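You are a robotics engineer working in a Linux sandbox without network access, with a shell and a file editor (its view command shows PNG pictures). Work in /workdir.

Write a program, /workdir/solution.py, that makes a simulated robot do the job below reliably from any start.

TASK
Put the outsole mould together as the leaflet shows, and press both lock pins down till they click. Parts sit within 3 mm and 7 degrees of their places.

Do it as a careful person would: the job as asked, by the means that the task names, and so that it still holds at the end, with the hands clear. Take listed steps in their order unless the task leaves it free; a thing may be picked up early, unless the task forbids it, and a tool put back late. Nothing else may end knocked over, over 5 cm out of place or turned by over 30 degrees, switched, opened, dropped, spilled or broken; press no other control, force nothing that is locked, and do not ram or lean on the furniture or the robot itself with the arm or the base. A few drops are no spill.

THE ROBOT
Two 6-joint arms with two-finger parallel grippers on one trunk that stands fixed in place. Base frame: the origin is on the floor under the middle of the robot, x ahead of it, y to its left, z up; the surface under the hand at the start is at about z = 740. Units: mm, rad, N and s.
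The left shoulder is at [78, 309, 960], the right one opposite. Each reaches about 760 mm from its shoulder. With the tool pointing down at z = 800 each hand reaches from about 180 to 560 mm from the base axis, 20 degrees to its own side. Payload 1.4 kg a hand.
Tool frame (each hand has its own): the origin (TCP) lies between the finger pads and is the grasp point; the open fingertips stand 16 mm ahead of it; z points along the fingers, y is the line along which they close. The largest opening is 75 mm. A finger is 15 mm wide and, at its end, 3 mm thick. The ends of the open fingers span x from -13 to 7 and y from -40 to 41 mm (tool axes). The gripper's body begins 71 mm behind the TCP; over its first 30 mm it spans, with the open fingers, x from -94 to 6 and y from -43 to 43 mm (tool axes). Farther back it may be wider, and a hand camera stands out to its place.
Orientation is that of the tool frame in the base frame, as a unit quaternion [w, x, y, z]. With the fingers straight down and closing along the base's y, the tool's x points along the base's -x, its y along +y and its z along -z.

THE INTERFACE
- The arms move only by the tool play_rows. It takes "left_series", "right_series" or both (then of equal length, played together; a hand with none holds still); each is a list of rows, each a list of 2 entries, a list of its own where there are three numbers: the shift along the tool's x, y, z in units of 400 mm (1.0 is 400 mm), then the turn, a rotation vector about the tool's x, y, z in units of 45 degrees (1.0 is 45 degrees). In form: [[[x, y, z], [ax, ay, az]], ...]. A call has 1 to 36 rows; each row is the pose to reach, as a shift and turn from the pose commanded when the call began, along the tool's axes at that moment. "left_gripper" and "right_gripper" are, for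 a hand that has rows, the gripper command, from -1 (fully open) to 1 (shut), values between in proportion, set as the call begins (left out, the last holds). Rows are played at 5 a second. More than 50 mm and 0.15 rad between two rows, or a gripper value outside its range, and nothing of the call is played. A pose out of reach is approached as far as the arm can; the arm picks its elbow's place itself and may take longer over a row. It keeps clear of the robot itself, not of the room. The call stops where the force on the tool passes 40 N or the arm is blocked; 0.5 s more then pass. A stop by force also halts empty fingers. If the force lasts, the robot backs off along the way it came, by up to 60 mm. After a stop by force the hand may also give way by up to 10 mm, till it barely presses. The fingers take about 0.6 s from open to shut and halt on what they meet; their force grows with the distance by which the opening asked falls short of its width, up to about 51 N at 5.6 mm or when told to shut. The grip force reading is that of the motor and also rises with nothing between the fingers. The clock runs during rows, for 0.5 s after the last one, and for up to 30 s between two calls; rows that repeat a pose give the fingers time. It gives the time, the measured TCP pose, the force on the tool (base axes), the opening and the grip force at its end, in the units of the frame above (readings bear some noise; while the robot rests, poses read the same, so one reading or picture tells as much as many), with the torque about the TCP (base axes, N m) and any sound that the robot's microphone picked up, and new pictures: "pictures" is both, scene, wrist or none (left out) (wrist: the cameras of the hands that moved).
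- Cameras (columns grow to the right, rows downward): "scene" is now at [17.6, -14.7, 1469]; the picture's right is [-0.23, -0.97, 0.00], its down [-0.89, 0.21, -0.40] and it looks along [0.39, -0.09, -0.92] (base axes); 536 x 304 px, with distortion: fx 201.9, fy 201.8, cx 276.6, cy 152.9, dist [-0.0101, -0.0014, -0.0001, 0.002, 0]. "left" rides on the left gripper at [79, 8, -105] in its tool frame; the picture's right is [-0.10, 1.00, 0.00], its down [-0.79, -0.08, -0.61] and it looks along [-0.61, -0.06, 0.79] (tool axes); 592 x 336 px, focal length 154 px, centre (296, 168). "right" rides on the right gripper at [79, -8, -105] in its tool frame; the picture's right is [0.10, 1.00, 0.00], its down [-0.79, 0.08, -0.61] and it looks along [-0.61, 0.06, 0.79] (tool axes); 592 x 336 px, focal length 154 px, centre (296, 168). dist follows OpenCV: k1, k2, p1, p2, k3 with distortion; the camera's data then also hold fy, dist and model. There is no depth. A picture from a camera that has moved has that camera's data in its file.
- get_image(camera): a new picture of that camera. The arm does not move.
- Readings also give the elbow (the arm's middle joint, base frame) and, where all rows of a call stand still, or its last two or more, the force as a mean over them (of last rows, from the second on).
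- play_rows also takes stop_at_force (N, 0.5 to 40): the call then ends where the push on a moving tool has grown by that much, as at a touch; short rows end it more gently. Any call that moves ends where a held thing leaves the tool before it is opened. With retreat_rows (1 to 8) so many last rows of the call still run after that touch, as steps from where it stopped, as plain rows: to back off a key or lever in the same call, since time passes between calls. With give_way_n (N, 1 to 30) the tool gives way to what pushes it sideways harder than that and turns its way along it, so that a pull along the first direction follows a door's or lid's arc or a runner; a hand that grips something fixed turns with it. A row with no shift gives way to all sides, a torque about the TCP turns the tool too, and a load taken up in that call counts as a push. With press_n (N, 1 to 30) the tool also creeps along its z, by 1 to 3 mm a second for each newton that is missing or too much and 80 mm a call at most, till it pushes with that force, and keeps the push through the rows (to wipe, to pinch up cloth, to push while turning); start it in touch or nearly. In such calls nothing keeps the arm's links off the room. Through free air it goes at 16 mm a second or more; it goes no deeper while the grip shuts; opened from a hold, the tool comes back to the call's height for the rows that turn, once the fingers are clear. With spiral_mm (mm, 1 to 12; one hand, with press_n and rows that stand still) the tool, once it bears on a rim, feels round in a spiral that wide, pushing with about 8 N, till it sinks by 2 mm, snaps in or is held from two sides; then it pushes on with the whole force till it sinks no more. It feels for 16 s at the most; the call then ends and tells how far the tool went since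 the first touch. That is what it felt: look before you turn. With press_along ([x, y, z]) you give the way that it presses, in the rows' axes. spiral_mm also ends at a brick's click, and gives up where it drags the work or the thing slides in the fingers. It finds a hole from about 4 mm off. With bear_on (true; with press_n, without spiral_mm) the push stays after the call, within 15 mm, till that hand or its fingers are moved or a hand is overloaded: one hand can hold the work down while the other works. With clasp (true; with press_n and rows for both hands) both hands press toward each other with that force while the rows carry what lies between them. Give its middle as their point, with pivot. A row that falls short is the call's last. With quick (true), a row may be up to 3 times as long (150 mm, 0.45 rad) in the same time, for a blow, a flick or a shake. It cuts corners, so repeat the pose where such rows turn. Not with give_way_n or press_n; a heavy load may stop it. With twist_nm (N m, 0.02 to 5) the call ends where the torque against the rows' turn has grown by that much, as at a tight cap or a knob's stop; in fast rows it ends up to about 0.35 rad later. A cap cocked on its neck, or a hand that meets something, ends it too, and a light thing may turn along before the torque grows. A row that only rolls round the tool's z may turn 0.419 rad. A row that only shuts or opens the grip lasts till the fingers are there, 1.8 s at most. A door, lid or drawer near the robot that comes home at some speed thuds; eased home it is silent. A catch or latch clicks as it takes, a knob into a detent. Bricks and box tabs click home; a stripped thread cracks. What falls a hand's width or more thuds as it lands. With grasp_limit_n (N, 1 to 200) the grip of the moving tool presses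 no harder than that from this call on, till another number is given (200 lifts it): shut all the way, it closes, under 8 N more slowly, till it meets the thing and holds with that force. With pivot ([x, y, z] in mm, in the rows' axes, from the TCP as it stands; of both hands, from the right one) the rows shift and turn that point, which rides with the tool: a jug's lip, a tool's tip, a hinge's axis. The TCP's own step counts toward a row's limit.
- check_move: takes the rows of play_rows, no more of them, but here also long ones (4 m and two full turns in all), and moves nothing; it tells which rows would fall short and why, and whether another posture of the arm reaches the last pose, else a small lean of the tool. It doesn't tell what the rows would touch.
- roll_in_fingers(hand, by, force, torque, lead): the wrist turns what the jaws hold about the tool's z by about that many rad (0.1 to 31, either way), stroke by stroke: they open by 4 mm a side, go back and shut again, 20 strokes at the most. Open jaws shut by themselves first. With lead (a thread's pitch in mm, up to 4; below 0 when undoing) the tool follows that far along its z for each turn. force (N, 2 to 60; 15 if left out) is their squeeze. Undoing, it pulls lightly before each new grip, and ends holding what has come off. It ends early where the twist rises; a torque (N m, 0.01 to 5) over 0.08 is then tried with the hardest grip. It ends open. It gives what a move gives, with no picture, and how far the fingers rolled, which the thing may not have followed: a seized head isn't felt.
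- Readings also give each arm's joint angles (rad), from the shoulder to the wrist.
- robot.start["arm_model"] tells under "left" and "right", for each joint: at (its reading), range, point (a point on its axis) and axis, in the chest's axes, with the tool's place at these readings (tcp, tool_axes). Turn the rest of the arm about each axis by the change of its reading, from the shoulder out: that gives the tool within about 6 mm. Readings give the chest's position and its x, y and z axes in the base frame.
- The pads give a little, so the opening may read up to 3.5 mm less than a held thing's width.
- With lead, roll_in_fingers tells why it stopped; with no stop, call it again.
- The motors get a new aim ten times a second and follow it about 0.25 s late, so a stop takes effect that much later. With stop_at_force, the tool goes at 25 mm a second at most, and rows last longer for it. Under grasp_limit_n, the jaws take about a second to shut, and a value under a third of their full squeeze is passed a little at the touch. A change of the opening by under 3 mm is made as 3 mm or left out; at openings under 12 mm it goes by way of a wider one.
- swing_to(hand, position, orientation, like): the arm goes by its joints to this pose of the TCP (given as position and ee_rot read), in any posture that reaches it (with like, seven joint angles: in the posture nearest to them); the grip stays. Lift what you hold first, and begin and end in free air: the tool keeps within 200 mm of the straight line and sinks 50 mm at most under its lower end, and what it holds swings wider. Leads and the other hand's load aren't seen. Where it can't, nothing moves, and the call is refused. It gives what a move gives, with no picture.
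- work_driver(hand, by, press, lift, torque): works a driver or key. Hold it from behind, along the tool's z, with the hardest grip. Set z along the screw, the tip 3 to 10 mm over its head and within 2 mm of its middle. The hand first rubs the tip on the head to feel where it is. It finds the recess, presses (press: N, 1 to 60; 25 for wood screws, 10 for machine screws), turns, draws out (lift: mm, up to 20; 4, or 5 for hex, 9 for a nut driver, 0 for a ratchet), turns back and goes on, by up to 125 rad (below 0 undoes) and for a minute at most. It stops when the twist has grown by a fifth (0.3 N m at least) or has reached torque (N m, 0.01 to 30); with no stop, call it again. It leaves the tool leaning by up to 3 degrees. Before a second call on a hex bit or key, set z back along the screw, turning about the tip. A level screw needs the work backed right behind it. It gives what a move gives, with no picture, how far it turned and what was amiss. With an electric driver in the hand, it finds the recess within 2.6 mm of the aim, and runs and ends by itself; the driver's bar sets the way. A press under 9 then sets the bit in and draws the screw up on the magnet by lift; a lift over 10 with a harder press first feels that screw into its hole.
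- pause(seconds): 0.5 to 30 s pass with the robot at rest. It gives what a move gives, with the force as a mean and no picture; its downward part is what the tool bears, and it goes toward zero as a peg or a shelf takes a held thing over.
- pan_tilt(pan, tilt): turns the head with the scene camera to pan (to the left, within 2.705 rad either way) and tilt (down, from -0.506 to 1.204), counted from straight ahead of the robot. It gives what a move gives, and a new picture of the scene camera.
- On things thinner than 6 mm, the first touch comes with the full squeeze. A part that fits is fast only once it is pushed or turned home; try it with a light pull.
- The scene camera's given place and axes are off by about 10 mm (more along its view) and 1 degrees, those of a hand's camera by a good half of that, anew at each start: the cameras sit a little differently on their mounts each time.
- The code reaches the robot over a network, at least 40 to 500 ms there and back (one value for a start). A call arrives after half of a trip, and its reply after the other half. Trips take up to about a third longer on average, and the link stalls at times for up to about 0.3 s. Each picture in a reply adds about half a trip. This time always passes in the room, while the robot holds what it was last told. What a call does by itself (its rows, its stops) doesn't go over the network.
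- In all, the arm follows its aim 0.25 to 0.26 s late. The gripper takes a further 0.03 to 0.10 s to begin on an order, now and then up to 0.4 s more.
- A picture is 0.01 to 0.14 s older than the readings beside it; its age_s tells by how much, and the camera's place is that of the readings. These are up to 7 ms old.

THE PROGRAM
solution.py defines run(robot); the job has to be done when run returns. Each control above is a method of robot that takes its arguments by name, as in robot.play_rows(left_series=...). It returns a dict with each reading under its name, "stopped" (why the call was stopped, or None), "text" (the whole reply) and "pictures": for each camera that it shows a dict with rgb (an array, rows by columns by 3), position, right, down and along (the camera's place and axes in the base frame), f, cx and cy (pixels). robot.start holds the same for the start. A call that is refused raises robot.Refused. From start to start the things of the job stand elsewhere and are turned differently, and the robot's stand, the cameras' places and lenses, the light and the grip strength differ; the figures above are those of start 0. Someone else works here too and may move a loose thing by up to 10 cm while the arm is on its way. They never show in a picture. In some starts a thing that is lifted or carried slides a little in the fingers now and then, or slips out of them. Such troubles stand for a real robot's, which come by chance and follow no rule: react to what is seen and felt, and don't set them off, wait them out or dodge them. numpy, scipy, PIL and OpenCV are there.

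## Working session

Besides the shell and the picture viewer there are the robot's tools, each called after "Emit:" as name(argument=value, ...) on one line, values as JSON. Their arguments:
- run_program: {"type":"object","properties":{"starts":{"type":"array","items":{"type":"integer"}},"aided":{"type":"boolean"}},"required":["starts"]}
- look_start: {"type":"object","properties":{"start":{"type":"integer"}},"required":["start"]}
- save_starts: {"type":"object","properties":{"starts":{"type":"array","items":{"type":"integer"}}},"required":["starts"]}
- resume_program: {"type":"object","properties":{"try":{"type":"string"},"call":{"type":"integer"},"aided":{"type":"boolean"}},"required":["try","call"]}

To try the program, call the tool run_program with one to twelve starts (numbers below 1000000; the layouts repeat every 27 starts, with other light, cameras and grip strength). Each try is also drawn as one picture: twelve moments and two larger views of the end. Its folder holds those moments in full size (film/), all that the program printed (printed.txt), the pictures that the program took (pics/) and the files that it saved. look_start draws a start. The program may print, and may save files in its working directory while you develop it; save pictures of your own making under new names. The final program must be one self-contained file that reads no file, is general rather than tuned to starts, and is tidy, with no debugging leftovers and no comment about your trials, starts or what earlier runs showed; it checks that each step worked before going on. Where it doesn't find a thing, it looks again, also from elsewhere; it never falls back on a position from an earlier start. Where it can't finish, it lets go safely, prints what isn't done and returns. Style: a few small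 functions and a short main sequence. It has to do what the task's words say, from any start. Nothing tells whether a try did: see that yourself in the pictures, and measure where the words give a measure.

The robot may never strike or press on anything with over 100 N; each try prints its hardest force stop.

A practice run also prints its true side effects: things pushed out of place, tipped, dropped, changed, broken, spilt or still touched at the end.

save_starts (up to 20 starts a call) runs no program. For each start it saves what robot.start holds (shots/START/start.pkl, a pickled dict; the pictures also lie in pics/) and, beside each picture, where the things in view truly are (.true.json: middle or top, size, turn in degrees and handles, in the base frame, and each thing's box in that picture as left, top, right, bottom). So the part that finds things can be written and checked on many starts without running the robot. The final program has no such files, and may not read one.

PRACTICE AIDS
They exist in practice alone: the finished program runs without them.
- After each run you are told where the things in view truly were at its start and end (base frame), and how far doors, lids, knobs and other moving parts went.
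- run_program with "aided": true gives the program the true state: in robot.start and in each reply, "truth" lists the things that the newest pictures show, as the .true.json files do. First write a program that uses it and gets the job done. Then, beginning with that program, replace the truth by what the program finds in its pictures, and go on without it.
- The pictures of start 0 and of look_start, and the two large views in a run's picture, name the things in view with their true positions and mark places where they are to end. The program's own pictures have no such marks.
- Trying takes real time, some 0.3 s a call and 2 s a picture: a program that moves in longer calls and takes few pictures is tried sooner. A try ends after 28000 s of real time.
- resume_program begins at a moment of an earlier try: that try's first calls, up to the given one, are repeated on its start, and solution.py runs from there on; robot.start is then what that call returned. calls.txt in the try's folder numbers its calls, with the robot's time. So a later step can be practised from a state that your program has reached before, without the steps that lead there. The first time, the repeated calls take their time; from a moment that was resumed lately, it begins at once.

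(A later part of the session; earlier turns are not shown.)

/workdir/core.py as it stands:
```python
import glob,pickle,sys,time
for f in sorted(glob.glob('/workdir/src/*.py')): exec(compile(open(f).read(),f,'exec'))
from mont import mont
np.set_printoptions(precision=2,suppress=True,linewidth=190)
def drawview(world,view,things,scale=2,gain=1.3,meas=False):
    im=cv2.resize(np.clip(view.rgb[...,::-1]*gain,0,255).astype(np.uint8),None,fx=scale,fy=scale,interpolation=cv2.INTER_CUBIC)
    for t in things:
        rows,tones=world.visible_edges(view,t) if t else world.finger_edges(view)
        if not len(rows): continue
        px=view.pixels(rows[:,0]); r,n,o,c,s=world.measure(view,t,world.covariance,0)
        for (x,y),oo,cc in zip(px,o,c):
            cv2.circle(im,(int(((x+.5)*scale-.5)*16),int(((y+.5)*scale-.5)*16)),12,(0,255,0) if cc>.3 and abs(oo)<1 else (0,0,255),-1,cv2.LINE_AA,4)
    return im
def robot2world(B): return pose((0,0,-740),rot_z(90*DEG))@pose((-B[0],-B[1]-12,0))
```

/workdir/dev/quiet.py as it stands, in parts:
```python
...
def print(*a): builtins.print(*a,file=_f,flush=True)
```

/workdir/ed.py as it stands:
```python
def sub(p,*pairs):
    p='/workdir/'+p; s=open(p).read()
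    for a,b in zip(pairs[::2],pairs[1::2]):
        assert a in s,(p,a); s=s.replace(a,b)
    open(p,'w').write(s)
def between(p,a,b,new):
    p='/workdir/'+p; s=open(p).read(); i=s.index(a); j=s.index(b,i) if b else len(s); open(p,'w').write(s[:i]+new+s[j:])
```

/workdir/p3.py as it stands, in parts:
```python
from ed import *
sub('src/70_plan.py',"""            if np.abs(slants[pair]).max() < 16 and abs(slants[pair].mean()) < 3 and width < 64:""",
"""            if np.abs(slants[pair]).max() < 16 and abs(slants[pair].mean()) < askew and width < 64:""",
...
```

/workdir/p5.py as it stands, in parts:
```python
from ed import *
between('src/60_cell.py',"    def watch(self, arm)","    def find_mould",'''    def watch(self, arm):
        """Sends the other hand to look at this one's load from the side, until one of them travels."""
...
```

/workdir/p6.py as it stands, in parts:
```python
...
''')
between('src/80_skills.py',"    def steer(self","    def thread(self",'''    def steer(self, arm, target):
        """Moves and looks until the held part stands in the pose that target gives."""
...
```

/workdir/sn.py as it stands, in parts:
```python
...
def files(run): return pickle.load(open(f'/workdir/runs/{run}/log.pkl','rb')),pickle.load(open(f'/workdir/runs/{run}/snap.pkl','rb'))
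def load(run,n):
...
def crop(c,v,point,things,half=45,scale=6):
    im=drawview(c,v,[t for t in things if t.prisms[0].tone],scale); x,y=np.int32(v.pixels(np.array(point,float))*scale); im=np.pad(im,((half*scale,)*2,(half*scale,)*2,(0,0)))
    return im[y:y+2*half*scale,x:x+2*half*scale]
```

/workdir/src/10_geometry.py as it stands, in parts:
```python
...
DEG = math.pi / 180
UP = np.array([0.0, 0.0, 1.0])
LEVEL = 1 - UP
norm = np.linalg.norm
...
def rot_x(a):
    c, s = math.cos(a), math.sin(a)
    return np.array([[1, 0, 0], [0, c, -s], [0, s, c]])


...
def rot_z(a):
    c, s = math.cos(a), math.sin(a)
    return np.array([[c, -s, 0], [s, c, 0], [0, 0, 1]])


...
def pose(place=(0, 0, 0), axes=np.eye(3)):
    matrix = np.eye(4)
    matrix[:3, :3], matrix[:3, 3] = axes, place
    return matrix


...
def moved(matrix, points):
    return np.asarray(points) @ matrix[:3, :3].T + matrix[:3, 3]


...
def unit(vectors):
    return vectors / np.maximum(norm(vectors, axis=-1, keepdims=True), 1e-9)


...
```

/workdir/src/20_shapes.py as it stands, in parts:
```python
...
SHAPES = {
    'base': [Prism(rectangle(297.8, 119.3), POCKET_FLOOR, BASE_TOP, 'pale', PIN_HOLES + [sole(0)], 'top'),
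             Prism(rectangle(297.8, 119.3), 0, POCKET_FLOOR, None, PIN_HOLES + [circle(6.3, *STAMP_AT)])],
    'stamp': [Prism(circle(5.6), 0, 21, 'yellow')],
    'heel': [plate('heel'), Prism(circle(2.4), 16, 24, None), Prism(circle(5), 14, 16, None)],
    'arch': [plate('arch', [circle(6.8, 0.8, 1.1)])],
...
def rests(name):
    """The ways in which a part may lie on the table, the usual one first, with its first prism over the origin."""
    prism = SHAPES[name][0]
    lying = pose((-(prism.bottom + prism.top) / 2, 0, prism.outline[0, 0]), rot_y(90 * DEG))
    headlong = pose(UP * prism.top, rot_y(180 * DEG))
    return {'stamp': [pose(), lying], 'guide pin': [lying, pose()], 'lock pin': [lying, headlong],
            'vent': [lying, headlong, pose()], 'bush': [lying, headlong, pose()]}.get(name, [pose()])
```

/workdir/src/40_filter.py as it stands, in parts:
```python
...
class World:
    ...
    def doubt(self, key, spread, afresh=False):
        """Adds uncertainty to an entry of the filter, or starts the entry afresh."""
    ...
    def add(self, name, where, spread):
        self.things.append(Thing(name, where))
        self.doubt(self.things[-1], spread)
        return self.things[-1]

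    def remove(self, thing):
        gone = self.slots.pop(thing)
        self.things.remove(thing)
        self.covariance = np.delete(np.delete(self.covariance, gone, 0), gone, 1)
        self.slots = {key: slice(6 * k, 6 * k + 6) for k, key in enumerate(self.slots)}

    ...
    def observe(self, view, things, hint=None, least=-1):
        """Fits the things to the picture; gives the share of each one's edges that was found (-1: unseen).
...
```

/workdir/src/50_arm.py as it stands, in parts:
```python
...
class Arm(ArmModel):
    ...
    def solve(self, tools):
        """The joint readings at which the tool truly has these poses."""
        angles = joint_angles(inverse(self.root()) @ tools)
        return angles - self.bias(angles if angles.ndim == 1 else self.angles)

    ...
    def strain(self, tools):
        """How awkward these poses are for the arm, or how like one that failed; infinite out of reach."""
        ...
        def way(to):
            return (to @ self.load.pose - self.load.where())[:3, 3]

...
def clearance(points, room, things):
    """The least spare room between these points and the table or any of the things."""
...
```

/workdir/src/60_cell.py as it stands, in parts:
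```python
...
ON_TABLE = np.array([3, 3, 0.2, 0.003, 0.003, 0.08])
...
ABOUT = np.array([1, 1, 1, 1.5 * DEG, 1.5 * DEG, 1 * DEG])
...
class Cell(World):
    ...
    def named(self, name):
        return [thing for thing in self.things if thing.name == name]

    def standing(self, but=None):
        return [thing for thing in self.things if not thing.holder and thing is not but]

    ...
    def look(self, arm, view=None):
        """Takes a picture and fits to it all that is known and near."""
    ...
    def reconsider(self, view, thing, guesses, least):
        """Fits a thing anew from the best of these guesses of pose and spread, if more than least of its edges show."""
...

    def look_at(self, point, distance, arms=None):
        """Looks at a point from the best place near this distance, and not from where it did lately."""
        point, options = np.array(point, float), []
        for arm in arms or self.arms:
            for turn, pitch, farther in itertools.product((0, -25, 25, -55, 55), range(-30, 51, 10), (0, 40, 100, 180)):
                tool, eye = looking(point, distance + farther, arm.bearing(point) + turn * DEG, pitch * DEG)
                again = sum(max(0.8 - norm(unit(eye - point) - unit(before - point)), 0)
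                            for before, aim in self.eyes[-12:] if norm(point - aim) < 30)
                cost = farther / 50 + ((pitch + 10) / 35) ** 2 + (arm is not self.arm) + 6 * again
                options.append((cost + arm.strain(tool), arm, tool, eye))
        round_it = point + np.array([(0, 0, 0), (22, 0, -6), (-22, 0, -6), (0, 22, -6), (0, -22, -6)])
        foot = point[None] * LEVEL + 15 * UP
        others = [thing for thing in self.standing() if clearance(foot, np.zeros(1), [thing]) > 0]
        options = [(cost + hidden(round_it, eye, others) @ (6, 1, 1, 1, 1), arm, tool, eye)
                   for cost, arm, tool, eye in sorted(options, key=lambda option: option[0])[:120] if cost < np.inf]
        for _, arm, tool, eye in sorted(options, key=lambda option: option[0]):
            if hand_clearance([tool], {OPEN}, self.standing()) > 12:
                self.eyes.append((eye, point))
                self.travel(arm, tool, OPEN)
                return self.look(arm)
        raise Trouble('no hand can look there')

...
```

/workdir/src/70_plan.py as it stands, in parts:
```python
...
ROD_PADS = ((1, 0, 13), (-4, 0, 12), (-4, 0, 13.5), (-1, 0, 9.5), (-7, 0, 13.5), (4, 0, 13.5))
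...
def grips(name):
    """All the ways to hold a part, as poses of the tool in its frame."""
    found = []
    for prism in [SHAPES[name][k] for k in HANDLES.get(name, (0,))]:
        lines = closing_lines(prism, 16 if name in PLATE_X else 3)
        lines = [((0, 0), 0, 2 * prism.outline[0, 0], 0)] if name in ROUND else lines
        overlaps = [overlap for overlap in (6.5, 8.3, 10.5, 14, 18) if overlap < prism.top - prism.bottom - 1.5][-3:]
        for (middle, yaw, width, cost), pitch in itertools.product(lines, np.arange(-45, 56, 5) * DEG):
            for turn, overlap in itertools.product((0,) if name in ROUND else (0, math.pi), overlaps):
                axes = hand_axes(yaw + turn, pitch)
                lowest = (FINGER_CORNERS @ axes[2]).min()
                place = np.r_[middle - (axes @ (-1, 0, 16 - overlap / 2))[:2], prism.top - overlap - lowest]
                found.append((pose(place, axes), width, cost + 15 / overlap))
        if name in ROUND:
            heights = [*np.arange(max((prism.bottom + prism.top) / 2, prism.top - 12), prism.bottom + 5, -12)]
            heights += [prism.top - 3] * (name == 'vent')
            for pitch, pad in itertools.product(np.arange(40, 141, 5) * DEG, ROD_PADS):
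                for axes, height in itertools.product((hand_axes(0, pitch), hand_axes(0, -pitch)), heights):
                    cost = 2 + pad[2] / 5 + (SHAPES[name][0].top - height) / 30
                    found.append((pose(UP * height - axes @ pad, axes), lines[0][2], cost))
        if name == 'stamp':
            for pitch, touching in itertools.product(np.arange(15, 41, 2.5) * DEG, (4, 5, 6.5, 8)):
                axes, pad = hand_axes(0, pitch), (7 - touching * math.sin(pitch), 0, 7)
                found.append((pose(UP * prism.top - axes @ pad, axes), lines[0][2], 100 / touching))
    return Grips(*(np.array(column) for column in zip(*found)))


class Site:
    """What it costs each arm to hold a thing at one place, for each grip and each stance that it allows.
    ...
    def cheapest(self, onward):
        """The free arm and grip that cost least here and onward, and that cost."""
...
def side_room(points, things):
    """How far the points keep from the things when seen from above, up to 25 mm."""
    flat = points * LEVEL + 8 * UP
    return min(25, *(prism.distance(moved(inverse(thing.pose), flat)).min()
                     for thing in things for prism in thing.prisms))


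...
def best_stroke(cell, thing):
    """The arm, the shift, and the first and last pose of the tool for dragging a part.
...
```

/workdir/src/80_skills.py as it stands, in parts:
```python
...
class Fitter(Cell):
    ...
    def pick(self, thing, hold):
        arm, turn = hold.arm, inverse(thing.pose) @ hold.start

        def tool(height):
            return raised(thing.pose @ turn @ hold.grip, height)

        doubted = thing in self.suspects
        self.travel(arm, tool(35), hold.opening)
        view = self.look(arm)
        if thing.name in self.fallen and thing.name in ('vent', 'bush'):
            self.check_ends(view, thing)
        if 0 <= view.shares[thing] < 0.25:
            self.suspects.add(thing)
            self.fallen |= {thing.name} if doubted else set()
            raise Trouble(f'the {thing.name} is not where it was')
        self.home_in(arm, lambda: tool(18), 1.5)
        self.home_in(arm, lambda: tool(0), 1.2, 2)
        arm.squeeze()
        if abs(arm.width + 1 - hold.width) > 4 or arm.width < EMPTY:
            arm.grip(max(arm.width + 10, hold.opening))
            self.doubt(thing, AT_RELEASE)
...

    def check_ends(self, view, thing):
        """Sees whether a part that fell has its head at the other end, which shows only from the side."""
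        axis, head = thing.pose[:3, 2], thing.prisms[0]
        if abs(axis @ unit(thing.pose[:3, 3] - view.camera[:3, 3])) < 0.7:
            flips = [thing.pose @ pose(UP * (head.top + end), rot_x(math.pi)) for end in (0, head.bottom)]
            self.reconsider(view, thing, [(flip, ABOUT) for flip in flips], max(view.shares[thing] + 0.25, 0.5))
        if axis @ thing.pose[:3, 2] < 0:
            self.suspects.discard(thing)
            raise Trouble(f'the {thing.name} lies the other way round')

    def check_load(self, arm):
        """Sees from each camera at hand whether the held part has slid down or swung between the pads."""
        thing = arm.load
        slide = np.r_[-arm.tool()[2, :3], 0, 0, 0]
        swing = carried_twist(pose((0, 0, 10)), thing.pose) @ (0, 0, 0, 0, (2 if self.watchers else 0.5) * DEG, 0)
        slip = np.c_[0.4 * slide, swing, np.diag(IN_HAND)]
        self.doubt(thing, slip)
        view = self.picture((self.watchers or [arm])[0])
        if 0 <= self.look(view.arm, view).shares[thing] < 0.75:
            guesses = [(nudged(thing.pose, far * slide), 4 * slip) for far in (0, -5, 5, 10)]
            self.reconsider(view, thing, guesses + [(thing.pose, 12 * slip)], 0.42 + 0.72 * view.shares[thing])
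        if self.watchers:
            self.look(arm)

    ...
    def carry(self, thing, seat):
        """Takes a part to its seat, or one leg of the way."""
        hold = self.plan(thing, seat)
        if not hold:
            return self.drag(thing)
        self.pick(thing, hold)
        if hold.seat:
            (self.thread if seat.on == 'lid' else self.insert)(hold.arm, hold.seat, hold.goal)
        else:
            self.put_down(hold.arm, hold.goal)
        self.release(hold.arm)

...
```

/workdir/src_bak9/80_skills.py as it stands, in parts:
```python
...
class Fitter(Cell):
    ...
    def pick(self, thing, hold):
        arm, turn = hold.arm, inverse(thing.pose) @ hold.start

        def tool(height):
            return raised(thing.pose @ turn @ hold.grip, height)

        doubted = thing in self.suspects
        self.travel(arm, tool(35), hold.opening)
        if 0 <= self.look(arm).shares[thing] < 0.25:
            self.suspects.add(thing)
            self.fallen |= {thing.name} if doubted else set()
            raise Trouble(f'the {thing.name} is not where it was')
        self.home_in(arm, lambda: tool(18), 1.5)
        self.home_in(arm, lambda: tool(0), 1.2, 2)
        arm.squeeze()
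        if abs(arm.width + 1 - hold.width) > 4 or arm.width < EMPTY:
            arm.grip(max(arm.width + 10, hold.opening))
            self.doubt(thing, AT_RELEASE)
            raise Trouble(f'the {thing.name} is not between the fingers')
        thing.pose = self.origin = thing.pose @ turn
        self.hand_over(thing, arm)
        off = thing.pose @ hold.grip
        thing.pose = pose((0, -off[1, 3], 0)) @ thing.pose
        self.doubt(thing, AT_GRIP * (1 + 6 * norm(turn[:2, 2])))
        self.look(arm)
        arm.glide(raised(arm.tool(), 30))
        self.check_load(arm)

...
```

```bash
cd /workdir; grep -n "look_at(" src/*.py | cut -c1-170; cat ed.py; cat > e.py <<'E'
from ed import *
sub('src/60_cell.py','''    def look_at(self, point, distance, arms=None):
        """Looks at a point from the best place near this distance, and not from where it did lately."""
        point, options = np.array(point, float), []
        for arm in arms or self.arms:
''','''    def look_at(self, point, distance, across=(0, 0, 0)):
        """Looks at a point from near this distance, if it can across a given line, and not from where it did lately."""
        point, options = np.array(point, float), []
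        for arm in self.arms:
''','''                options.append((cost + arm.strain(tool), arm, tool, eye))
''','''                options.append((cost + 40 * (unit(eye - point) @ across) ** 2 + arm.strain(tool), arm, tool, eye))
''')
sub('src/80_skills.py','''        view = self.look(arm)
        if thing.name in self.fallen and thing.name in ('vent', 'bush'):
            self.check_ends(view, thing)
        if 0 <= view.shares[thing] < 0.25:
''','''        if 0 <= self.look(arm).shares[thing] < 0.25:
''','''        """Takes a part to its seat, or one leg of the way."""
''','''        """Takes a part to its seat, or one leg of the way."""
        if thing.name in self.fallen and thing.name in ('vent', 'bush'):
            self.check_ends(thing)
''')
between('src/80_skills.py','    def check_ends(','    def check_load(','''    def check_ends(self, thing):
        """Sees whether a part that fell has its head at the other end, which shows only from the side."""
        view, head = self.look_at(moved(thing.pose, thing.middle), 140, thing.pose[:3, 2]), thing.prisms[0]
        flips = [thing.pose @ pose(UP * (head.top + end), rot_x(math.pi)) for end in (0, head.bottom)]
        self.reconsider(view, thing, [(flip, ABOUT) for flip in flips], max(view.shares[thing] + 0.2, 0.5))
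        if view.shares[thing] > 0.5:
            self.suspects.discard(thing)

''')
sub('src/70_plan.py','''        if name == 'stamp':
            for pitch, touching''','''        if name == 'vent':
            foot = SHAPES[name][1].bottom
            for axes, pad in itertools.product((rot_x(90 * DEG), rot_x(-90 * DEG)), ROD_PADS):
                found.append((pose(UP * (foot + prism.top) / 2 - axes @ pad, axes), prism.top - foot, 4 + pad[2] / 5))
        if name == 'stamp':
            for pitch, touching''')
E
python3 e.py; diff -r src_bak12 src; sed -n 1,60p src/40_filter.py
```

```text
src/60_cell.py:126:    def look_at(self, point, distance, arms=None):
src/60_cell.py:296:                self.follow_blobs(self.look_at((*spot, 12), distance), spot)
src/60_cell.py:304:            view = self.look_at((x, wall + 10, prism.top - 6), 170)
src/80_skills.py:392:            view = self.look_at(thing.top(), 130 + thing.extent[0] / 2)
src/80_skills.py:432:                if self.look_at(thing.top(), 140 + thing.extent[0] / 2).shares[thing] > 0.45:
def sub(p,*pairs):
    p='/workdir/'+p; s=open(p).read()
    for a,b in zip(pairs[::2],pairs[1::2]):
        assert a in s,(p,a); s=s.replace(a,b)
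    open(p,'w').write(s)
def between(p,a,b,new):
    p='/workdir/'+p; s=open(p).read(); i=s.index(a); j=s.index(b,i) if b else len(s); open(p,'w').write(s[:i]+new+s[j:])
diff -r src_bak12/60_cell.py src/60_cell.py
126,127c126,127
<     def look_at(self, point, distance, arms=None):
<         """Looks at a point from the best place near this distance, and not from where it did lately."""
---
>     def look_at(self, point, distance, across=(0, 0, 0)):
>         """Looks at a point from near this distance, if it can across a given line, and not from where it did lately."""
129c129
<         for arm in arms or self.arms:
---
>         for arm in self.arms:
135c135
<                 options.append((cost + arm.strain(tool), arm, tool, eye))
---
>                 options.append((cost + 40 * (unit(eye - point) @ across) ** 2 + arm.strain(tool), arm, tool, eye))
diff -r src_bak12/70_plan.py src/70_plan.py
53a54,57
>         if name == 'vent':
>             foot = SHAPES[name][1].bottom
>             for axes, pad in itertools.product((rot_x(90 * DEG), rot_x(-90 * DEG)), ROD_PADS):
>                 found.append((pose(UP * (foot + prism.top) / 2 - axes @ pad, axes), prism.top - foot, 4 + pad[2] / 5))
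diff -r src_bak12/80_skills.py src/80_skills.py
90,93c90
<         view = self.look(arm)
<         if thing.name in self.fallen and thing.name in ('vent', 'bush'):
<             self.check_ends(view, thing)
<         if 0 <= view.shares[thing] < 0.25:
---
>         if 0 <= self.look(arm).shares[thing] < 0.25:
113c110
<     def check_ends(self, view, thing):
---
>     def check_ends(self, thing):
115,119c112,115
<         axis, head = thing.pose[:3, 2], thing.prisms[0]
<         if abs(axis @ unit(thing.pose[:3, 3] - view.camera[:3, 3])) < 0.7:
<             flips = [thing.pose @ pose(UP * (head.top + end), rot_x(math.pi)) for end in (0, head.bottom)]
<             self.reconsider(view, thing, [(flip, ABOUT) for flip in flips], max(view.shares[thing] + 0.25, 0.5))
<         if axis @ thing.pose[:3, 2] < 0:
---
>         view, head = self.look_at(moved(thing.pose, thing.middle), 140, thing.pose[:3, 2]), thing.prisms[0]
>         flips = [thing.pose @ pose(UP * (head.top + end), rot_x(math.pi)) for end in (0, head.bottom)]
>         self.reconsider(view, thing, [(flip, ABOUT) for flip in flips], max(view.shares[thing] + 0.2, 0.5))
>         if view.shares[thing] > 0.5:
121d116
<             raise Trouble(f'the {thing.name} lies the other way round')
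464a460,461
>         if thing.name in self.fallen and thing.name in ('vent', 'bush'):
>             self.check_ends(thing)


# ---------------------------------------------------------------- what is where

ARM_ERRORS = {
    'stand': np.array([100, 100, 2.5, 0.4 * DEG, 0.4 * DEG, 1 * DEG]),
    'offset': np.array([1.5, 2, 2, 2.5, 2.5, 2.5]) * DEG,
    'sag': np.array([0, 0.08, 0.15, 0.4, 0.4, 0.4]) * DEG,
    'play': np.array([0.05, 0.03, 0.03, 0.05, 0.05, 0.05]) * DEG,
    'lash': np.array([0, 0, 0, 0.08, 0.08, 0.08]) * DEG,
    'wobble': np.array([0.1, 0.08, 0.08, 0.15, 0.15, 0.15]) * DEG,
    'mount': np.array([6, 6, 8, 0.5 * DEG, 0.5 * DEG, 0.5 * DEG])}
USUAL_ERRORS = {
    'sag': np.array([0, 0.02, 0.04, 0.35, 0.45, 0.3]) * DEG,
    'play': np.array([-0.15, -0.02, 0, -0.03, -0.04, -0.03]) * DEG,
    'lash': np.array([0, 0, 0, 0.09, 0.08, 0.08]) * DEG}
# How far the outline of a thing may be shifted and swollen in one picture (pixels), and its size be off (mm²).
OUTLINE_ERRORS = np.array([0.16, 0.16, 1.4, 70])
TABLE_HEIGHT = 740
ALUMINIUM = 2.65e-5  # N per mm³


def matched(misfits, clear):
    """How well each edge of a thing was found; its outline as a whole may have swollen or shrunk a little."""
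    swelling = np.clip(misfits @ clear / (clear.sum() + 4), -0.8, 0.8)
    return clear * (np.abs(misfits - swelling) < 1)


class ArmModel:
    """Where an arm's tool and camera truly are, given its joint readings."""

    def __init__(self, name, reading):
        self.name, self.side = name, 1 if name == 'left' else -1
        self.shoulder = pose((60, 300 * self.side, 960))
        self.stand = pose((0, -520, -TABLE_HEIGHT), rot_z(90 * DEG)) @ self.shoulder
        self.errors = {key: np.zeros(6) + USUAL_ERRORS.get(key, 0) for key in ARM_ERRORS}
        self.table_hue = self.table_light = self.angles = self.load = self.other = None
        self.direction, self.travel = np.zeros(6), np.zeros(6)
        self.read(reading)

    def read(self, reading):
        j, mirror = reading[self.name + '_joint angles'], -self.side
        angles = np.array([mirror * j[0], j[1], j[3] - 90 * DEG, j[4], mirror * (90 * DEG - j[5]), mirror * j[6]])
        if self.angles is not None:
            self.direction = np.clip(self.direction + (angles - self.angles) / (0.2 * DEG), -1, 1)
            self.travel += np.abs(angles - self.angles)
        self.angles, self.width = angles, reading[self.name + '_width']

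    def causes(self, angles):
        """What each kind of joint error is proportional to."""
        load = gravity_torques(angles)
        return {'offset': 1, 'sag': load, 'play': self.direction, 'lash': np.tanh(load / 0.08), 'wobble': 1}

    def bias(self, angles):
        return sum(self.errors[key] * cause for key, cause in self.causes(angles).items())

    def root(self):
        return nudged(self.stand, self.errors['stand'])

    def tool(self, angles=None):
```

```bash
cd /workdir; cat > t_map.py <<'E'
from sn import *
run,n=sys.argv[1],int(sys.argv[2])
n=min(k for k in files(run)[1] if k>=n)
c,a,v=load(run,n)
for t in c.named('vent'): c.remove(t)
for a in c.arms: a.failures=[]
for y,z in ((130,0),(100,0),(70,0),(54,28),(45,28),(20,58),(-20,58),(-45,28),(-54,28),(-69,0),(-90,0)):
    row=''
    for x in (-170,-135,-70,-20,40,90,135,170):
        zz=z if abs(x)<149 else 0
        if z==58 and abs(x)>75: zz=28 if abs(x)<149 else 0
        cell=''
        for yaw in range(0,180,30):
            w=pose((x,y,zz),rot_z(yaw*DEG))@rests('vent')[0]
            t=c.add('vent',w,ON_TABLE)
            if clearance(moved(w,t.corners),np.array(-0.5),c.standing(t))<0: cell+='#'
            else:
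                S=Site(c,t,t.pose); arm,g,cost=S.cheapest(np.float32(S.grips.costs))
                cell+='-' if cost==np.inf else ('e' if S.grips.widths[g]>18 else 'x') if cost<25 else ('E' if S.grips.widths[g]>18 else 'X')
            c.remove(t)
        row+=cell+' '
    print('%4d %2d'%(y,z),row,flush=True)
E
(time timeout 500 python3 t_map.py 090_start31 1036) > v/m1.txt 2>&1 &
ls runs | grep -n "start3$\|start30\|start57\|start39" | tail -5; timeout 500 python3 t_map.py 090_start57 905; wait; cat v/m1.txt
```

```text
135:086_start30
136:087_start30
137:088_start30
138:089_start30
148:090_start57
 130  0 ------ ------ ------ ------ ------ ------ ###### -E-Xx- 
 100  0 --x--- ------ ------ ------ ------ -----X -e--xx -e-xxx 
  70  0 --xX-e --###- --###- --###- --###- --###- --###- XeExxx 
  54 28 --xx-- -xx-e- ---Xx- ---Xx- E--x-- -exxxx XXexxx x-exxx 
  45 28 -xxx-- -x--e- ----X- ------ -####- --xxxx xxxxxx x-xxxx 
  20 58 Xxxx-- ------ ###### ###### eexxxx -##### xxX--- xxexxx 
 -20 58 exxxxx exx-ee xexxxx eeexxx eexxxx ###-## xeeexx xxeexx 
 -45 28 xxxexx exxxxx exxxee eexxxe e##x## eexxxx xexxxx xxxexx 
 -54 28 exxxex exxxxx exxxxx xexxxx exxxxe exxxxx xxxxxx xxxxxx 
 -69  0 exxxxe e--x-- e--x-- e--x-- e--x-- e--x-- e--x-- xxxxxx 
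 -90  0 xxxxxx xxxxxx xxxxxx xxxxxx xxxxxx xxxxxx xxxxxx xxxxxx 
 130  0 -XxX-e --x--e ------ ------ -----X -----x -e--xx -e-xxx 
 100  0 -xxx-e -xx-Ee -X---- ------ X----- XXe--x XeE-xx Xeexxx 
  70  0 xxxxEe --###- --###- --###- --###- --###- --###- xeexxx 
  54 28 exxxx- xxxxe- -E-xxX e--xx- e-xx-- eexxxx exxxxx xxexxx 
  45 28 exxxxX xxxeeX -e--x- ------ -####- --xxxx exxxxx xxxxxx 
  20 58 xxxexx x--EXx x#exxx ###### ###### -##### xx#--- xxxexx 
 -20 58 xxxexx xxxeee xxxxxx eeexxx eexxxx ###-## xeeexx xxxexx 
 -45 28 xexexx xxxxxx exxxex eexxxe e##x## xxxxxx xexxxx xxxexe 
 -54 28 xxxxxx xxxxxx xxxxxx xxxxxx exxxxe xxxxxx xxxxxx xxxxxx 
 -69  0 xxxxxx e--x-- e--x-- e--x-- e--x-- e--x-- e--x-- xxxxxx 
 -90  0 xxxxxx xxxxxx xxxxxx xxxxxx xxxxxx xxxxxx xxxxxx xxxxxx 

real	7m28.243s
user	6m19.868s
sys	0m0.332s
```

```bash
cd /workdir; cat > e.py <<'E'
from ed import *
sub('src/70_plan.py','''    """How far the points keep from the things when seen from above, up to 25 mm."""
    flat = points * LEVEL + 8 * UP
''','''    """How far the corners of a part keep from what rises beside it, up to 25 mm."""
    flat = points * LEVEL + (points[:, 2].min() + 8) * UP
''')
E
python3 e.py; cat > t_dr2.py <<'E'
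from sn import *
run,n=sys.argv[1],int(sys.argv[2])
n=min(k for k in files(run)[1] if k>=n)
c,a,v=load(run,n)
for t in c.named('vent'): c.remove(t)
for a in c.arms: a.failures=[]
for x,y,z,yaw in eval(sys.argv[3]):
    w=pose((x,y,z),rot_z(yaw*DEG))@rests('vent')[0]
    t=c.add('vent',w,ON_TABLE); t0=time.time()
    try:
        arm,shift,f,l=best_stroke(c,t)
        print(x,y,z,yaw,arm.name,np.round(shift),np.round(moved(f,(0,0,16))),'pitch',[round(math.acos(-x[2,2])/DEG) for x in(f,l)],'q3',arm.solve(f)[2].round(2),round(time.time()-t0,1),'s',flush=True)
    except Trouble as e: print(x,y,z,yaw,e,round(time.time()-t0,1),flush=True)
    c.remove(t)
E
timeout 150 python3 t_dr2.py 090_start31 1036 "[(38,54,28,0),(-20,45,28,0),(-20,54,28,60),(-70,45,28,30),(-20,70,0,0),(40,100,0,90)]" > v/m1.txt 2>&1 &
timeout 150 python3 t_dr2.py 090_start57 905 "[(38,54,28,30),(-20,45,28,0),(-20,54,28,60),(-20,70,0,0),(40,100,0,90),(-20,-69,0,30)]"; wait; cat v/m1.txt; cat res.py mk.sh dev/full.py
```

```text
38 54 28 30 no hand can reach the vent 23.1
-20 45 28 0 no hand can reach the vent 24.6
-20 54 28 60 no hand can reach the vent 18.1
-20 70 0 0 no hand can reach the vent 15.5
40 100 0 90 no hand can reach the vent 11.8
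-20 -69 0 30 right [ 30. -52.   0.] [-33. -65.  10.] pitch [15, 15] q3 -0.36 6.7 s
38 54 28 0 right [56. 21.  0.] [29. 51. 41.] pitch [10, 10] q3 -0.84 9.4 s
-20 45 28 0 no hand can reach the vent 26.5
-20 54 28 60 right [56. 21.  0.] [-29.  51.  41.] pitch [20, 20] q3 -0.62 10.9 s
-70 45 28 30 right [56. 21.  0.] [-79.  42.  41.] pitch [25, 25] q3 -0.74 12.4 s
-20 70 0 0 no hand can reach the vent 30.6
40 100 0 90 right [60.  0.  0.] [ 30. 100.  13.] pitch [20, 20] q3 -0.93 7.5 s
# res.py run key [seats expr] : builds solution.py that resumes at a check point
import pickle,sys,base64,zlib,os,numpy as np
run,key=sys.argv[1],eval(sys.argv[2]); n,S=pickle.load(open(f'/workdir/runs/{run}/check.pkl','rb'))[key]
if S.get('base') is None:
    st,L=pickle.load(open(f'/workdir/runs/{run}/log.pkl','rb'))
    for o in [st]+[l[2] for l in L]:
        t=o.get('truth') or []
        b=[x for x in (t['things'] if isinstance(t,dict) else t) if x['name']=='pouring bush']
        if b: S['base']=np.array([b[0]['centre'][0]+104,b[0]['centre'][1]-324.7,740]); break
body=sys.argv[3] if len(sys.argv)>3 else '[c.fit(s) for s in SEATS if s not in c.fitted]; c.park(c.arm)'
open('/workdir/dev/res.py','w').write(f"import base64,zlib\ndef main(robot):\n    c=restore(robot,pickle.loads(zlib.decompress(base64.b64decode({base64.b64encode(zlib.compress(pickle.dumps(S)))!r}))))\n    {body}\n")
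os.system('/workdir/mk.sh '+os.environ.get('X','')+' dev/res.py'); L=pickle.load(open(f'/workdir/runs/{run}/log.pkl','rb'))[1]
print('resume',run,'at call',len(open(f'/workdir/runs/{run}/calls.txt').readlines())-sum('refused' not in l[2] for l in L[n:]))
#!/bin/bash
cd /workdir; cat src/*.py dev/hook.py "$@" > solution.py; python3 -m py_compile solution.py
main=real_run
```

```bash
cd /workdir; cp -r src src_bak13; python3 res.py 090_start31 "('mend',0)" "c.mend(); [c.lock(s) for s in LOCKS]; c.mend(); c.park(c.arm)"
```

```text
resume 090_start31 at call 935
```

Emit:
resume_program(try="090_start31", call=935, aided=true)

```text
start 31: the program ran to its end; ended at 3334 s after 503 calls; force stops 0; side effects: none; picture: runs/091_start31/film.png
truly, at the start (base frame, mm): heel tread plate middle [415.0, -357.0, 752.0], turned -169.0 degrees; arch tread plate middle [408.0, -504.0, 747.0], turned -107.0 degrees; ball tread plate middle [498.0, -383.0, 747.0], turned 69.0 degrees; toe tread plate middle [644.0, -88.0, 747.0], turned 155.0 degrees; size stamp middle [397.0, -456.0, 750.0], turned -171.0 degrees; heel filler middle [335.0, -435.0, 745.0], turned -66.0 degrees; mould frame middle [383.0, -53.0, 751.0], turned -51.0 degrees; mould lid middle [475.0, 140.0, 755.0], turned -3.0 degrees; guide pin middle [617.0, 235.0, 782.0], turned -90.0 degrees; air vent middle [403.0, 235.0, 776.0], turned -90.0 degrees; guide pin middle [577.0, 235.0, 782.0], turned -90.0 degrees; air vent middle [369.0, 235.0, 776.0], turned -90.0 degrees; pouring bush middle [443.0, 235.0, 779.0], turned -90.0 degrees; lock pin middle [508.0, 276.0, 750.0], turned 67.0 degrees; lock pin middle [771.0, 185.0, 750.0], turned 44.0 degrees; yellow sandal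 middle [427.0, 495.0, 760.0], turned -5.0 degrees
truly, at the end (base frame, mm): mould frame middle [546.0, -90.0, 779.0], turned -90.0 degrees; mould lid middle [546.0, -90.0, 805.0], turned -90.0 degrees; guide pin middle [547.0, 4.0, 780.0], turned -124.0 degrees; air vent middle [547.0, -24.0, 800.0], turned -169.0 degrees; guide pin middle [547.0, -184.0, 780.0], turned -102.0 degrees; air vent middle [543.0, -148.0, 808.0], turned -84.0 degrees; pouring bush middle [547.0, -54.0, 803.0], turned -121.0 degrees; lock pin middle [547.0, 29.0, 786.0], turned -169.0 degrees; lock pin middle [547.0, -209.0, 787.0], turned -169.0 degrees; yellow sandal middle [427.0, 495.0, 760.0], turned -5.0 degrees; shoe box right lid wing middle [381.0, 673.0, 741.0], turned to 0.0 degrees (shut 90.0, open 0.0); shoe box lid flap middle [502.0, 580.0, 741.0], turned to 0.0 degrees (shut 90.0, open 0.0); buckle pack middle [577.0, 495.0, 751.0], turned -82.0 degrees; shoe box lid middle [502.0, 676.0, 741.0], turned to 0.0 degrees (shut 90.0, open 0.0)
truly, parts that move: shoe box right lid wing turns from 90 (shut) to 0 (open) degrees: 0 at the start, 0 to 0 on the way, 0 at the end; shoe box lid flap turns from 90 (shut) to 0 (open) degrees: 0 at the start, 0 to 0 on the way, 0 at the end; shoe box lid turns from 90 (shut) to 0 (open) degrees: 0 at the start, 0 to 0 on the way, 0 at the end
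```

```bash
cd /workdir; grep -n "=====\|TROUBLE\|plan\|seated\|recognise\|mend\|drag\|press\|caught\|grip \|slid" runs/091_start31/out.txt | cut -c1-270 | head -120
```

```text
1:[0] ===== mend
3:[2] == seated True bush [-34.9 0.3 51. ] yaw 3.0 up [0.5 0.6] true err [289.9 104.4 1. ] yaw -31 tilt 0
7:[9] == seated False vent [57.8 0.2 50.7] yaw 0.0 up [0.1 -0.6] true err [296.6 48.1 25.7] yaw 136 tilt 90
8:[9] ===== 11 vent t 1937.8
14:[22]  recognise [-57. -50. 28.] vent@155:0.80 vent@49:0.70 vent@-129:0.50 -> vent [-53.5 -38.3 34.6] yaw -105.0 up [-14.8 -55.3] true err [182.6 0.1 -0.5] yaw 136 tilt 90
16:[25] == plan vent [-54.5 -38.8 33.9] yaw -105.3 up [-13. -54.7] true err [181.9 -0.4 0.8] yaw 136 tilt 90 | r c11.2 w13 p54/-26 y76/-135 o25 tilt0.01 -> vent [59. 1. 51.] 0.2s
27:[39]  grip 0 moved [-0. 0.4 0.2] w 5.2 T [-61.5 -65.4 45.5]
28:[40]  grip 25.1 moved [-0.2 -0.2 -0. ] w 25.2 T [-61.7 -65.6 45.5] leads [-4 -11 -11 -4 -6 -7 3 12 8 5 8 6]
29:[40] TROUBLE the vent is not between the fingers
33:[45] == plan vent [-53.4 -35.7 32.3] yaw -102.5 up [-12.9 -54.3] true err [183. 2.8 -0.4] yaw 136 tilt 90 | r c22.4 w13 p32/-46 y77/-136 o25 tilt-0.00 -> vent [59. 1. 51.] 1.0s
43:[58]  grip 0 moved [0.1 0.4 0.8] w 6.1 T [-58.8 -61.4 49.3]
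44:[59]  grip 25.1 moved [0. 0. 0.] w 25.2 T [-58.8 -61.4 49.3] leads [-4 -14 -14 -12 -7 -8 3 11 11 10 8 5]
45:[59] TROUBLE the vent is not between the fingers
49:[66] == plan vent [-53.3 -34.3 32.8] yaw -103.6 up [-12.8 -54.3] true err [183.1 4.2 0.1] yaw 136 tilt 90 | r c28.2 w13 p-40/36 y-133/105 o25 tilt-0.49 -> vent [59. 1. 51.] 1.2s
65:[87]  grip 0 moved [-0.5 0.6 1.5] w 0.0 T [-58.6 -60.2 52.5]
66:[88]  grip 25.1 moved [0. 0. 0.] w 24.9 T [-58.6 -60.2 52.5] leads [-8 -13 -11 -8 -6 -9 1 17 10 20 13 9]
67:[88] TROUBLE the vent is not between the fingers
71:[93] == no plan vent [-56.9 -50.7 38.3] yaw -103.1 up [12.9 53.1] true err [184. 6.6 0.3] yaw 136 tilt 90
72:[93] == drag vent [-56.9 -50.7 38.3] yaw -103.1 up [12.9 53.1] true err [184. 6.6 0.3] yaw 136 tilt 90
78:[100] == dragged vent [-65.2 -92.2 38.2] yaw -103.3 up [12.7 53.2] true err [175.7 -34.9 0.2] yaw 136 tilt 90
83:[108]  recognise [-64. -43. 28.] vent@40:0.92 vent@-14:0.77 vent@-124:0.69 -> vent [-68.5 -28.1 34.6] yaw -70.0 up [19.6 -53.8] true err [173.6 10.5 -0.5] yaw 136 tilt 90
85:[111] == plan vent [-65. -28. 35.2] yaw -65.5 up [10.7 -55.9] true err [175.6 10.3 1.3] yaw 136 tilt 90 | r c23.3 w13 p59/-26 y103/-135 o25 tilt-0.03 -> vent [59. 1. 51.] 1.0s
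100:[130]  grip 0 moved [-0.5 0.3 0.9] w 5.5 T [-63.2 -56.4 45.5]
101:[131]  grip 25.1 moved [0. 0. 0.] w 25.5 T [-63.2 -56.4 45.5] leads [-3 -13 -11 -5 -9 -4 3 22 9 19 8 4]
102:[131] TROUBLE the vent is not between the fingers
106:[137] == plan vent [-64.1 -25. 33.6] yaw -35.1 up [5.4 -56.8] true err [175.6 13.1 -0.5] yaw 136 tilt 90 | r c40.4 w13 p40/-46 y101/-136 o25 tilt-0.10 -> vent [59. 1. 51.] 0.8s
126:[161]  grip 0 moved [0.3 0.1 0.2] w 11.6 T [-61.9 -49.6 47.8]
140:[187] == caught vent [60.1 0.3 52.3] up [-0.3 -1.1] yaw -134.9 err [298.7 48.1 27.3] 
141:[188]  grip 19.6 moved [-0.2 0.2 -0. ] w 19.4 T [51.4 -8.7 77.9] leads [-3 -15 -13 -14 -11 -6 2 24 7 13 14 5]
146:[196] == seated True vent [59.6 0.4 52.5] yaw -135.0 up [-0.2 -0.5] true err [298.3 48.3 27.5] yaw 136 tilt 90
147:[196] ===== done vent [58.6 0.8 50.6] yaw 0.1 up [0.1 -1. ] true err [297.3 48.6 25.6] yaw 136 tilt 90
151:[203] == seated False vent [-63.1 2.1 50.7] yaw -0.2 up [-0. -0.8] true err [175.6 50. 25.7] yaw 136 tilt 90
152:[203] ===== 12 vent t 2430.4
165:[230]  recognise [54. 54. 28.] vent@-84:0.71 vent@-28:0.64 vent@-1:0.62 -> vent [36.8 54.8 34.6] yaw 5.0 up [57.1 5. ] true err [285.5 103.7 -0.5] yaw 136 tilt 90
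167:[232] == no plan vent [37.8 53.4 32.8] yaw 8.2 up [55.3 7.3] true err [286.2 102.7 0. ] yaw 136 tilt 90
168:[232] == drag vent [37.8 53.4 32.8] yaw 8.2 up [55.3 7.3] true err [286.2 102.7 0. ] yaw 136 tilt 90
175:[240] == dragged vent [78.4 66.8 33.3] yaw -1.4 up [54.7 12.3] true err [313.7 113.9 1.3] yaw -27 tilt 89
177:[243] == plan vent [78.3 66.7 33.3] yaw -1.2 up [54.7 12.3] true err [313.6 113.9 1.3] yaw -27 tilt 89 | r c28.6 w13 p-22/56 y29/90 o25 tilt0.45 -> vent [-65. 1. 51.] 0.3s
179:[245] TROUBLE the vent is not where it was
187:[261]  recognise [67. 57. 28.] vent@-91:0.78 vent@-117:0.69 vent@53:0.66 -> vent [49.5 58.3 34.6] yaw 5.0 up [57.1 5. ] true err [285.2 104.2 0.5] yaw -27 tilt 89
189:[263] == plan vent [53.7 54.6 34.6] yaw 5.2 up [55.6 7.9] true err [289.1 101. 2.6] yaw -27 tilt 89 | r c39.4 w13 p12/0 y8/150 o25 tilt0.24 -> None [11. -167. 7.] 72.5s
201:[278]  grip 0 moved [-0.5 0.6 -0.1] w 5.2 T [67.5 55.6 49.7]
202:[279]  grip 25.1 moved [-0.5 2.4 0.5] w 25.2 T [67. 58. 50.3] leads [-1 -15 -12 -5 -6 -4 1 17 9 8 8 4]
203:[279] TROUBLE the vent is not between the fingers
207:[284] == plan vent [53.2 54.3 34.2] yaw -5.9 up [55.4 11.9] true err [294.5 107.4 1.6] yaw -79 tilt 90 | r c36.2 w13 p-1/-10 y14/120 o25 tilt0.21 -> None [77. -171. 7.] 71.7s
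224:[305]  grip 0 moved [-0.2 -0.1 0.2] w 11.6 T [59.4 56. 49.4]
230:[315]  grip 19.6 moved [-0.2 -0.1 -0. ] w 19.4 T [68.8 -157.9 18.5] leads [-1 -15 -10 -7 -10 -5 3 24 8 4 6 3]
234:[322] == plan vent [77.2 -172.1 4.7] yaw -75.2 up [-28.5 49.7] true err [288.9 103.6 -1.8] yaw 211 tilt 90 | r c20.6 w13 p-2/0 y120/90 o25 tilt0.01 -> None [-70. -218. 7.] 74.3s
245:[338]  grip 0 moved [-0. -0. 0.] w 11.6 T [71.4 -160.3 17.8]
251:[347]  grip 19.6 moved [0. 0. 0.] w 19.4 T [-67.8 -208.2 18.3] leads [-2 -15 -10 -4 -10 -6 3 19 7 5 5 6]
255:[352] == plan vent [-67.7 -198.1 5. ] yaw 143.4 up [0.2 -57.3] true err [163.1 -98.1 -63.1] yaw 5 tilt 180 | r c20.9 w13 p-5/-5 y90/-180 o25 tilt0.00 -> None [197. -110. 7.] 88.5s
264:[364]  grip 0 moved [0.2 0.2 0. ] w 11.6 T [-67. -212.7 18.6]
270:[373]  grip 19.6 moved [-0.2 -0.3 -0.6] w 19.7 T [211.1 -111.2 18.8] leads [-1 -17 -8 -5 -10 -6 1 13 4 3 5 7]
274:[378] == plan vent [196.2 -111. 6.7] yaw 137.7 up [57.3 0.7] true err [289.9 105.1 0.9] yaw -89 tilt 90 | r c21.3 w13 p-34/56 y0/90 o25 tilt-0.02 -> vent [-65. 1. 51.] 1.4s
280:[387]  grip 0 moved [0. 0. 0.] w 11.6 T [222.1 -111.6 19.6]
294:[406] == caught vent [-65.6 0.7 51.4] up [0.1 -0.9] yaw 89.8 err [165.1 110.5 -6.6] 
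295:[407]  grip 19.6 moved [0. 0. 0.] w 19.4 T [-65.9 -11.3 76.9] leads [-1 -17 -7 -9 -9 -7 2 11 8 2 6 6]
300:[415] == seated True vent [-65. -0.6 50.9] yaw 89.5 up [0.5 0.6] true err [165.8 109.5 -7.1] yaw 5 tilt 180
301:[415] ===== done vent [-64.4 -0.1 50.7] yaw -0.3 up [0.1 -0.8] true err [166.3 109.7 -7.3] yaw 5 tilt 180
302:[415] == press lock pin [119.1 -2.4 39.5] yaw 2.0 up [4.7 0.4] true err [289.3 107.9 0.3] yaw -80 tilt 10
316:[431] TROUBLE the right arm fell short: stopped in row 8 (right hand): the arm was blocked (hand on something outside); the commanded pose is now the measured one
318:[433] == pressed False lock pin [119. 0. 35.] yaw 0.0 up [0. 0.] true err [285.7 110. -4. ] yaw -81 tilt 11 
319:[433] == press lock pin [119. 0. 35.] yaw 0.0 up [0. 0.] true err [285.7 110. -4. ] yaw -81 tilt 11
342:[457] == pressed True lock pin [119. 0. 16.] yaw 0.0 up [0. 0.] true err [289.7 105. 0. ] yaw -80 tilt 2 
343:[457] == press lock pin [-121.1 3.3 43.8] yaw 0.3 up [5.2 0.5] true err [52.5 108.6 27.7] yaw -80 tilt 2
360:[476] == pressed True lock pin [-119. 0. 16.] yaw 0.0 up [0. 0.] true err [51.7 105. 0. ] yaw -79 tilt 1 
361:[476] ===== mend
363:[478] == seated True bush [-35. -0.3 50.9] yaw 6.1 up [0.5 0.3] true err [290.8 104.8 0.9] yaw -31 tilt 0
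367:[485] == seated False vent [57.7 -3.8 51.9] yaw 0.1 up [-0.4 -1.5] true err [289.4 105. -6.1] yaw 6 tilt 180
368:[485] ===== 11 vent t 3255.8
375:[500] == seated True vent [57.5 -3.4 51.6] yaw 0.2 up [-0.4 -1.2] true err [289.2 105.4 -6.4] yaw 6 tilt 180
376:[500] ===== done vent [57.5 -0.2 50.3] yaw 0.1 up [0.2 -0.8] true err [289.3 108.6 -7.7] yaw 6 tilt 180
378:[502] == seated True vent [-66.1 -0.2 50.8] yaw -0.3 up [0.1 -0.7] true err [165.7 108.7 -7.2] yaw 6 tilt 180
```

```bash
cd /workdir; sed -n '13,16p;30,33p;46,49p;68,71p;83,85p;103,106p' runs/091_start31/out.txt | cut -c1-170; cat > t_e2.py <<'E'
from sn import *
run='091_start31'; S=files(run)[1]; ims=[]
for n in (22,25,45,66,93,111,137):
    c,a,v=load(run,n)
    vs=[t for t in c.named('vent') if abs(t.pose[2,2])<.5]
    p=moved(vs[0].pose,vs[0].middle) if vs else np.array([-55,-45,34.])
    if vs:
        t=vs[0]; v=c.look(a,v); s0=v.shares[t]; d=p-v.camera[:3,3]
        ims.append(np.vstack([crop(c,v,p,[],16,6),crop(c,v,p,[t],16,6)]))
        head=t.prisms[0]; before=t.pose.copy(); cov=c.covariance.copy(); out=[]
        for g in [before]+[before@pose(UP*(head.top+e),rot_x(math.pi)) for e in (0,head.bottom)]:
            t.pose=g; c.covariance=cov.copy(); c.doubt(t,ABOUT,afresh=True); out.append(c.observe(v,[t],least=2)[0][0])
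        print(n,np.round(before[:3,3]),np.round(before[:2,2],1),'dist %.0f dot %.2f'%(norm(d),abs(unit(d)@before[:3,2])),'share %.2f'%s0,np.round(out,2),flush=True)
    else: ims.append(np.vstack([crop(c,v,p,[],16,6)]*2))
cv2.imwrite('v/c.png',np.hstack(ims))
E
timeout 100 python3 t_e2.py
```

```text
[22] look l [-73. -70. 98.] inn [0.2 -0.7 1.2] bas60 rac100 ven0 bus90 fra7 lid63 loc52 q3 -0.2 | 
[22]  recognise [-57. -50. 28.] vent@155:0.80 vent@49:0.70 vent@-129:0.50 -> vent [-53.5 -38.3 34.6] yaw -105.0 up [-14.8 -55.3] true err [182.6 0.1 -0.5] yaw 136 tilt 90
[25] look r [-45. -46. 109.] inn [0.9 0.3 -0. ] bas90 rac66 ven0 bus99 gui75 fra27 lid60 loc69 ven33 q3 -0.4 | 
[25] == plan vent [-54.5 -38.8 33.9] yaw -105.3 up [-13. -54.7] true err [181.9 -0.4 0.8] yaw 136 tilt 90 | r c11.2 w13 p54/-26 y76/-135 o25 tilt0.01 -> vent [59. 1. 51.]
[40] == recover 25.2
[43]  glide err [0.2 -0.6 -3.8] [-0.1 0. 0. ] F [-2.2 1.3 -2.9] T [-61.6 -66.2 106.2]
[45] look r [-5. -53. 148.] inn [-0.3 -0.2 -0.5] bas88 rac87 ven0 bus78 gui59 fra34 lid59 loc84 ven37 q3 -0.4 | 
[45] == plan vent [-53.4 -35.7 32.3] yaw -102.5 up [-12.9 -54.3] true err [183. 2.8 -0.4] yaw 136 tilt 90 | r c22.4 w13 p32/-46 y77/-136 o25 tilt-0.00 -> vent [59. 1. 51.
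[59] == recover 25.2
[62]  glide err [0.5 -0.8 0. ] [0. 0.1 -0. ] F [-1. -0.3 -2.5] T [-58.4 -62.2 110. ]
[66] look l [-78. -43. 103.] inn [0.1 -0. -2.3] bas61 ven57 bus82 fra5 lid51 loc33 ven39 q3 -0.5 | 
[66] == plan vent [-53.3 -34.3 32.8] yaw -103.6 up [-12.8 -54.3] true err [183.1 4.2 0.1] yaw 136 tilt 90 | r c28.2 w13 p-40/36 y-133/105 o25 tilt-0.49 -> vent [59. 1. 51
[88] == recover 24.9
[91]  glide err [0.9 0.5 -1.1] [-0.5 -0.4 -0. ] F [0.6 -0.6 -2. ] T [-57.8 -59.6 108.9]
[93] look r [37. -52. 120.] inn [0.9 0.1 1.2] bas84 rac64 bus65 gui43 gui98 fra12 lid62 loc28 loc82 ven23 q3 -0.1 | 
[93] == no plan vent [-56.9 -50.7 38.3] yaw -103.1 up [12.9 53.1] true err [184. 6.6 0.3] yaw 136 tilt 90
[108]  recognise [-64. -43. 28.] vent@40:0.92 vent@-14:0.77 vent@-124:0.69 -> vent [-68.5 -28.1 34.6] yaw -70.0 up [19.6 -53.8] true err [173.6 10.5 -0.5] yaw 136 tilt 90
[111] look l [-138. -36. 133.] inn [1.4 0. 0.4] bas63 bus46 fra5 lid53 loc44 ven33 q3 -0.5 | 
[111] == plan vent [-65. -28. 35.2] yaw -65.5 up [10.7 -55.9] true err [175.6 10.3 1.3] yaw 136 tilt 90 | r c23.3 w13 p59/-26 y103/-135 o25 tilt-0.03 -> vent [59. 1. 51.]
[131] == recover 25.5
[134]  glide err [0.4 -0.9 -2.8] [-0.6 -0.5 0. ] F [0.8 -0.8 -1.8] T [-63. -57.5 107.2]
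[137] look l [-158. -36. 122.] inn [-1.7 -0.1 1. ] bas55 ven0 bus65 fra13 lid68 loc10 ven19 q3 -0.3 | 
[137] == plan vent [-64.1 -25. 33.6] yaw -35.1 up [5.4 -56.8] true err [175.6 13.1 -0.5] yaw 136 tilt 90 | r c40.4 w13 p40/-46 y101/-136 o25 tilt-0.10 -> vent [59. 1. 51.
25 [-55. -39.  34.] [-0.2 -1. ] dist 180 dot 0.05 share 0.31 [0.52 0.38 0.3 ]
45 [-53. -36.  32.] [-0.2 -0.9] dist 236 dot 0.00 share 0.39 [0.37 0.56 0.2 ]
66 [-53. -34.  33.] [-0.2 -0.9] dist 186 dot 0.22 share 0.39 [0.37 0.45 0.17]
93 [-52. -32.  32.] [-0.2 -0.9] dist 240 dot 0.06 share 0.23 [0.24 0.51 0.15]
111 [-65. -28.  35.] [ 0.2 -1. ] dist 246 dot 0.16 share 0.33 [0.41 0.47 0.3 ]
137 [-64. -25.  34.] [ 0.1 -1. ] dist 252 dot 0.11 share 0.19 [0.27 0.41 0.44]
```

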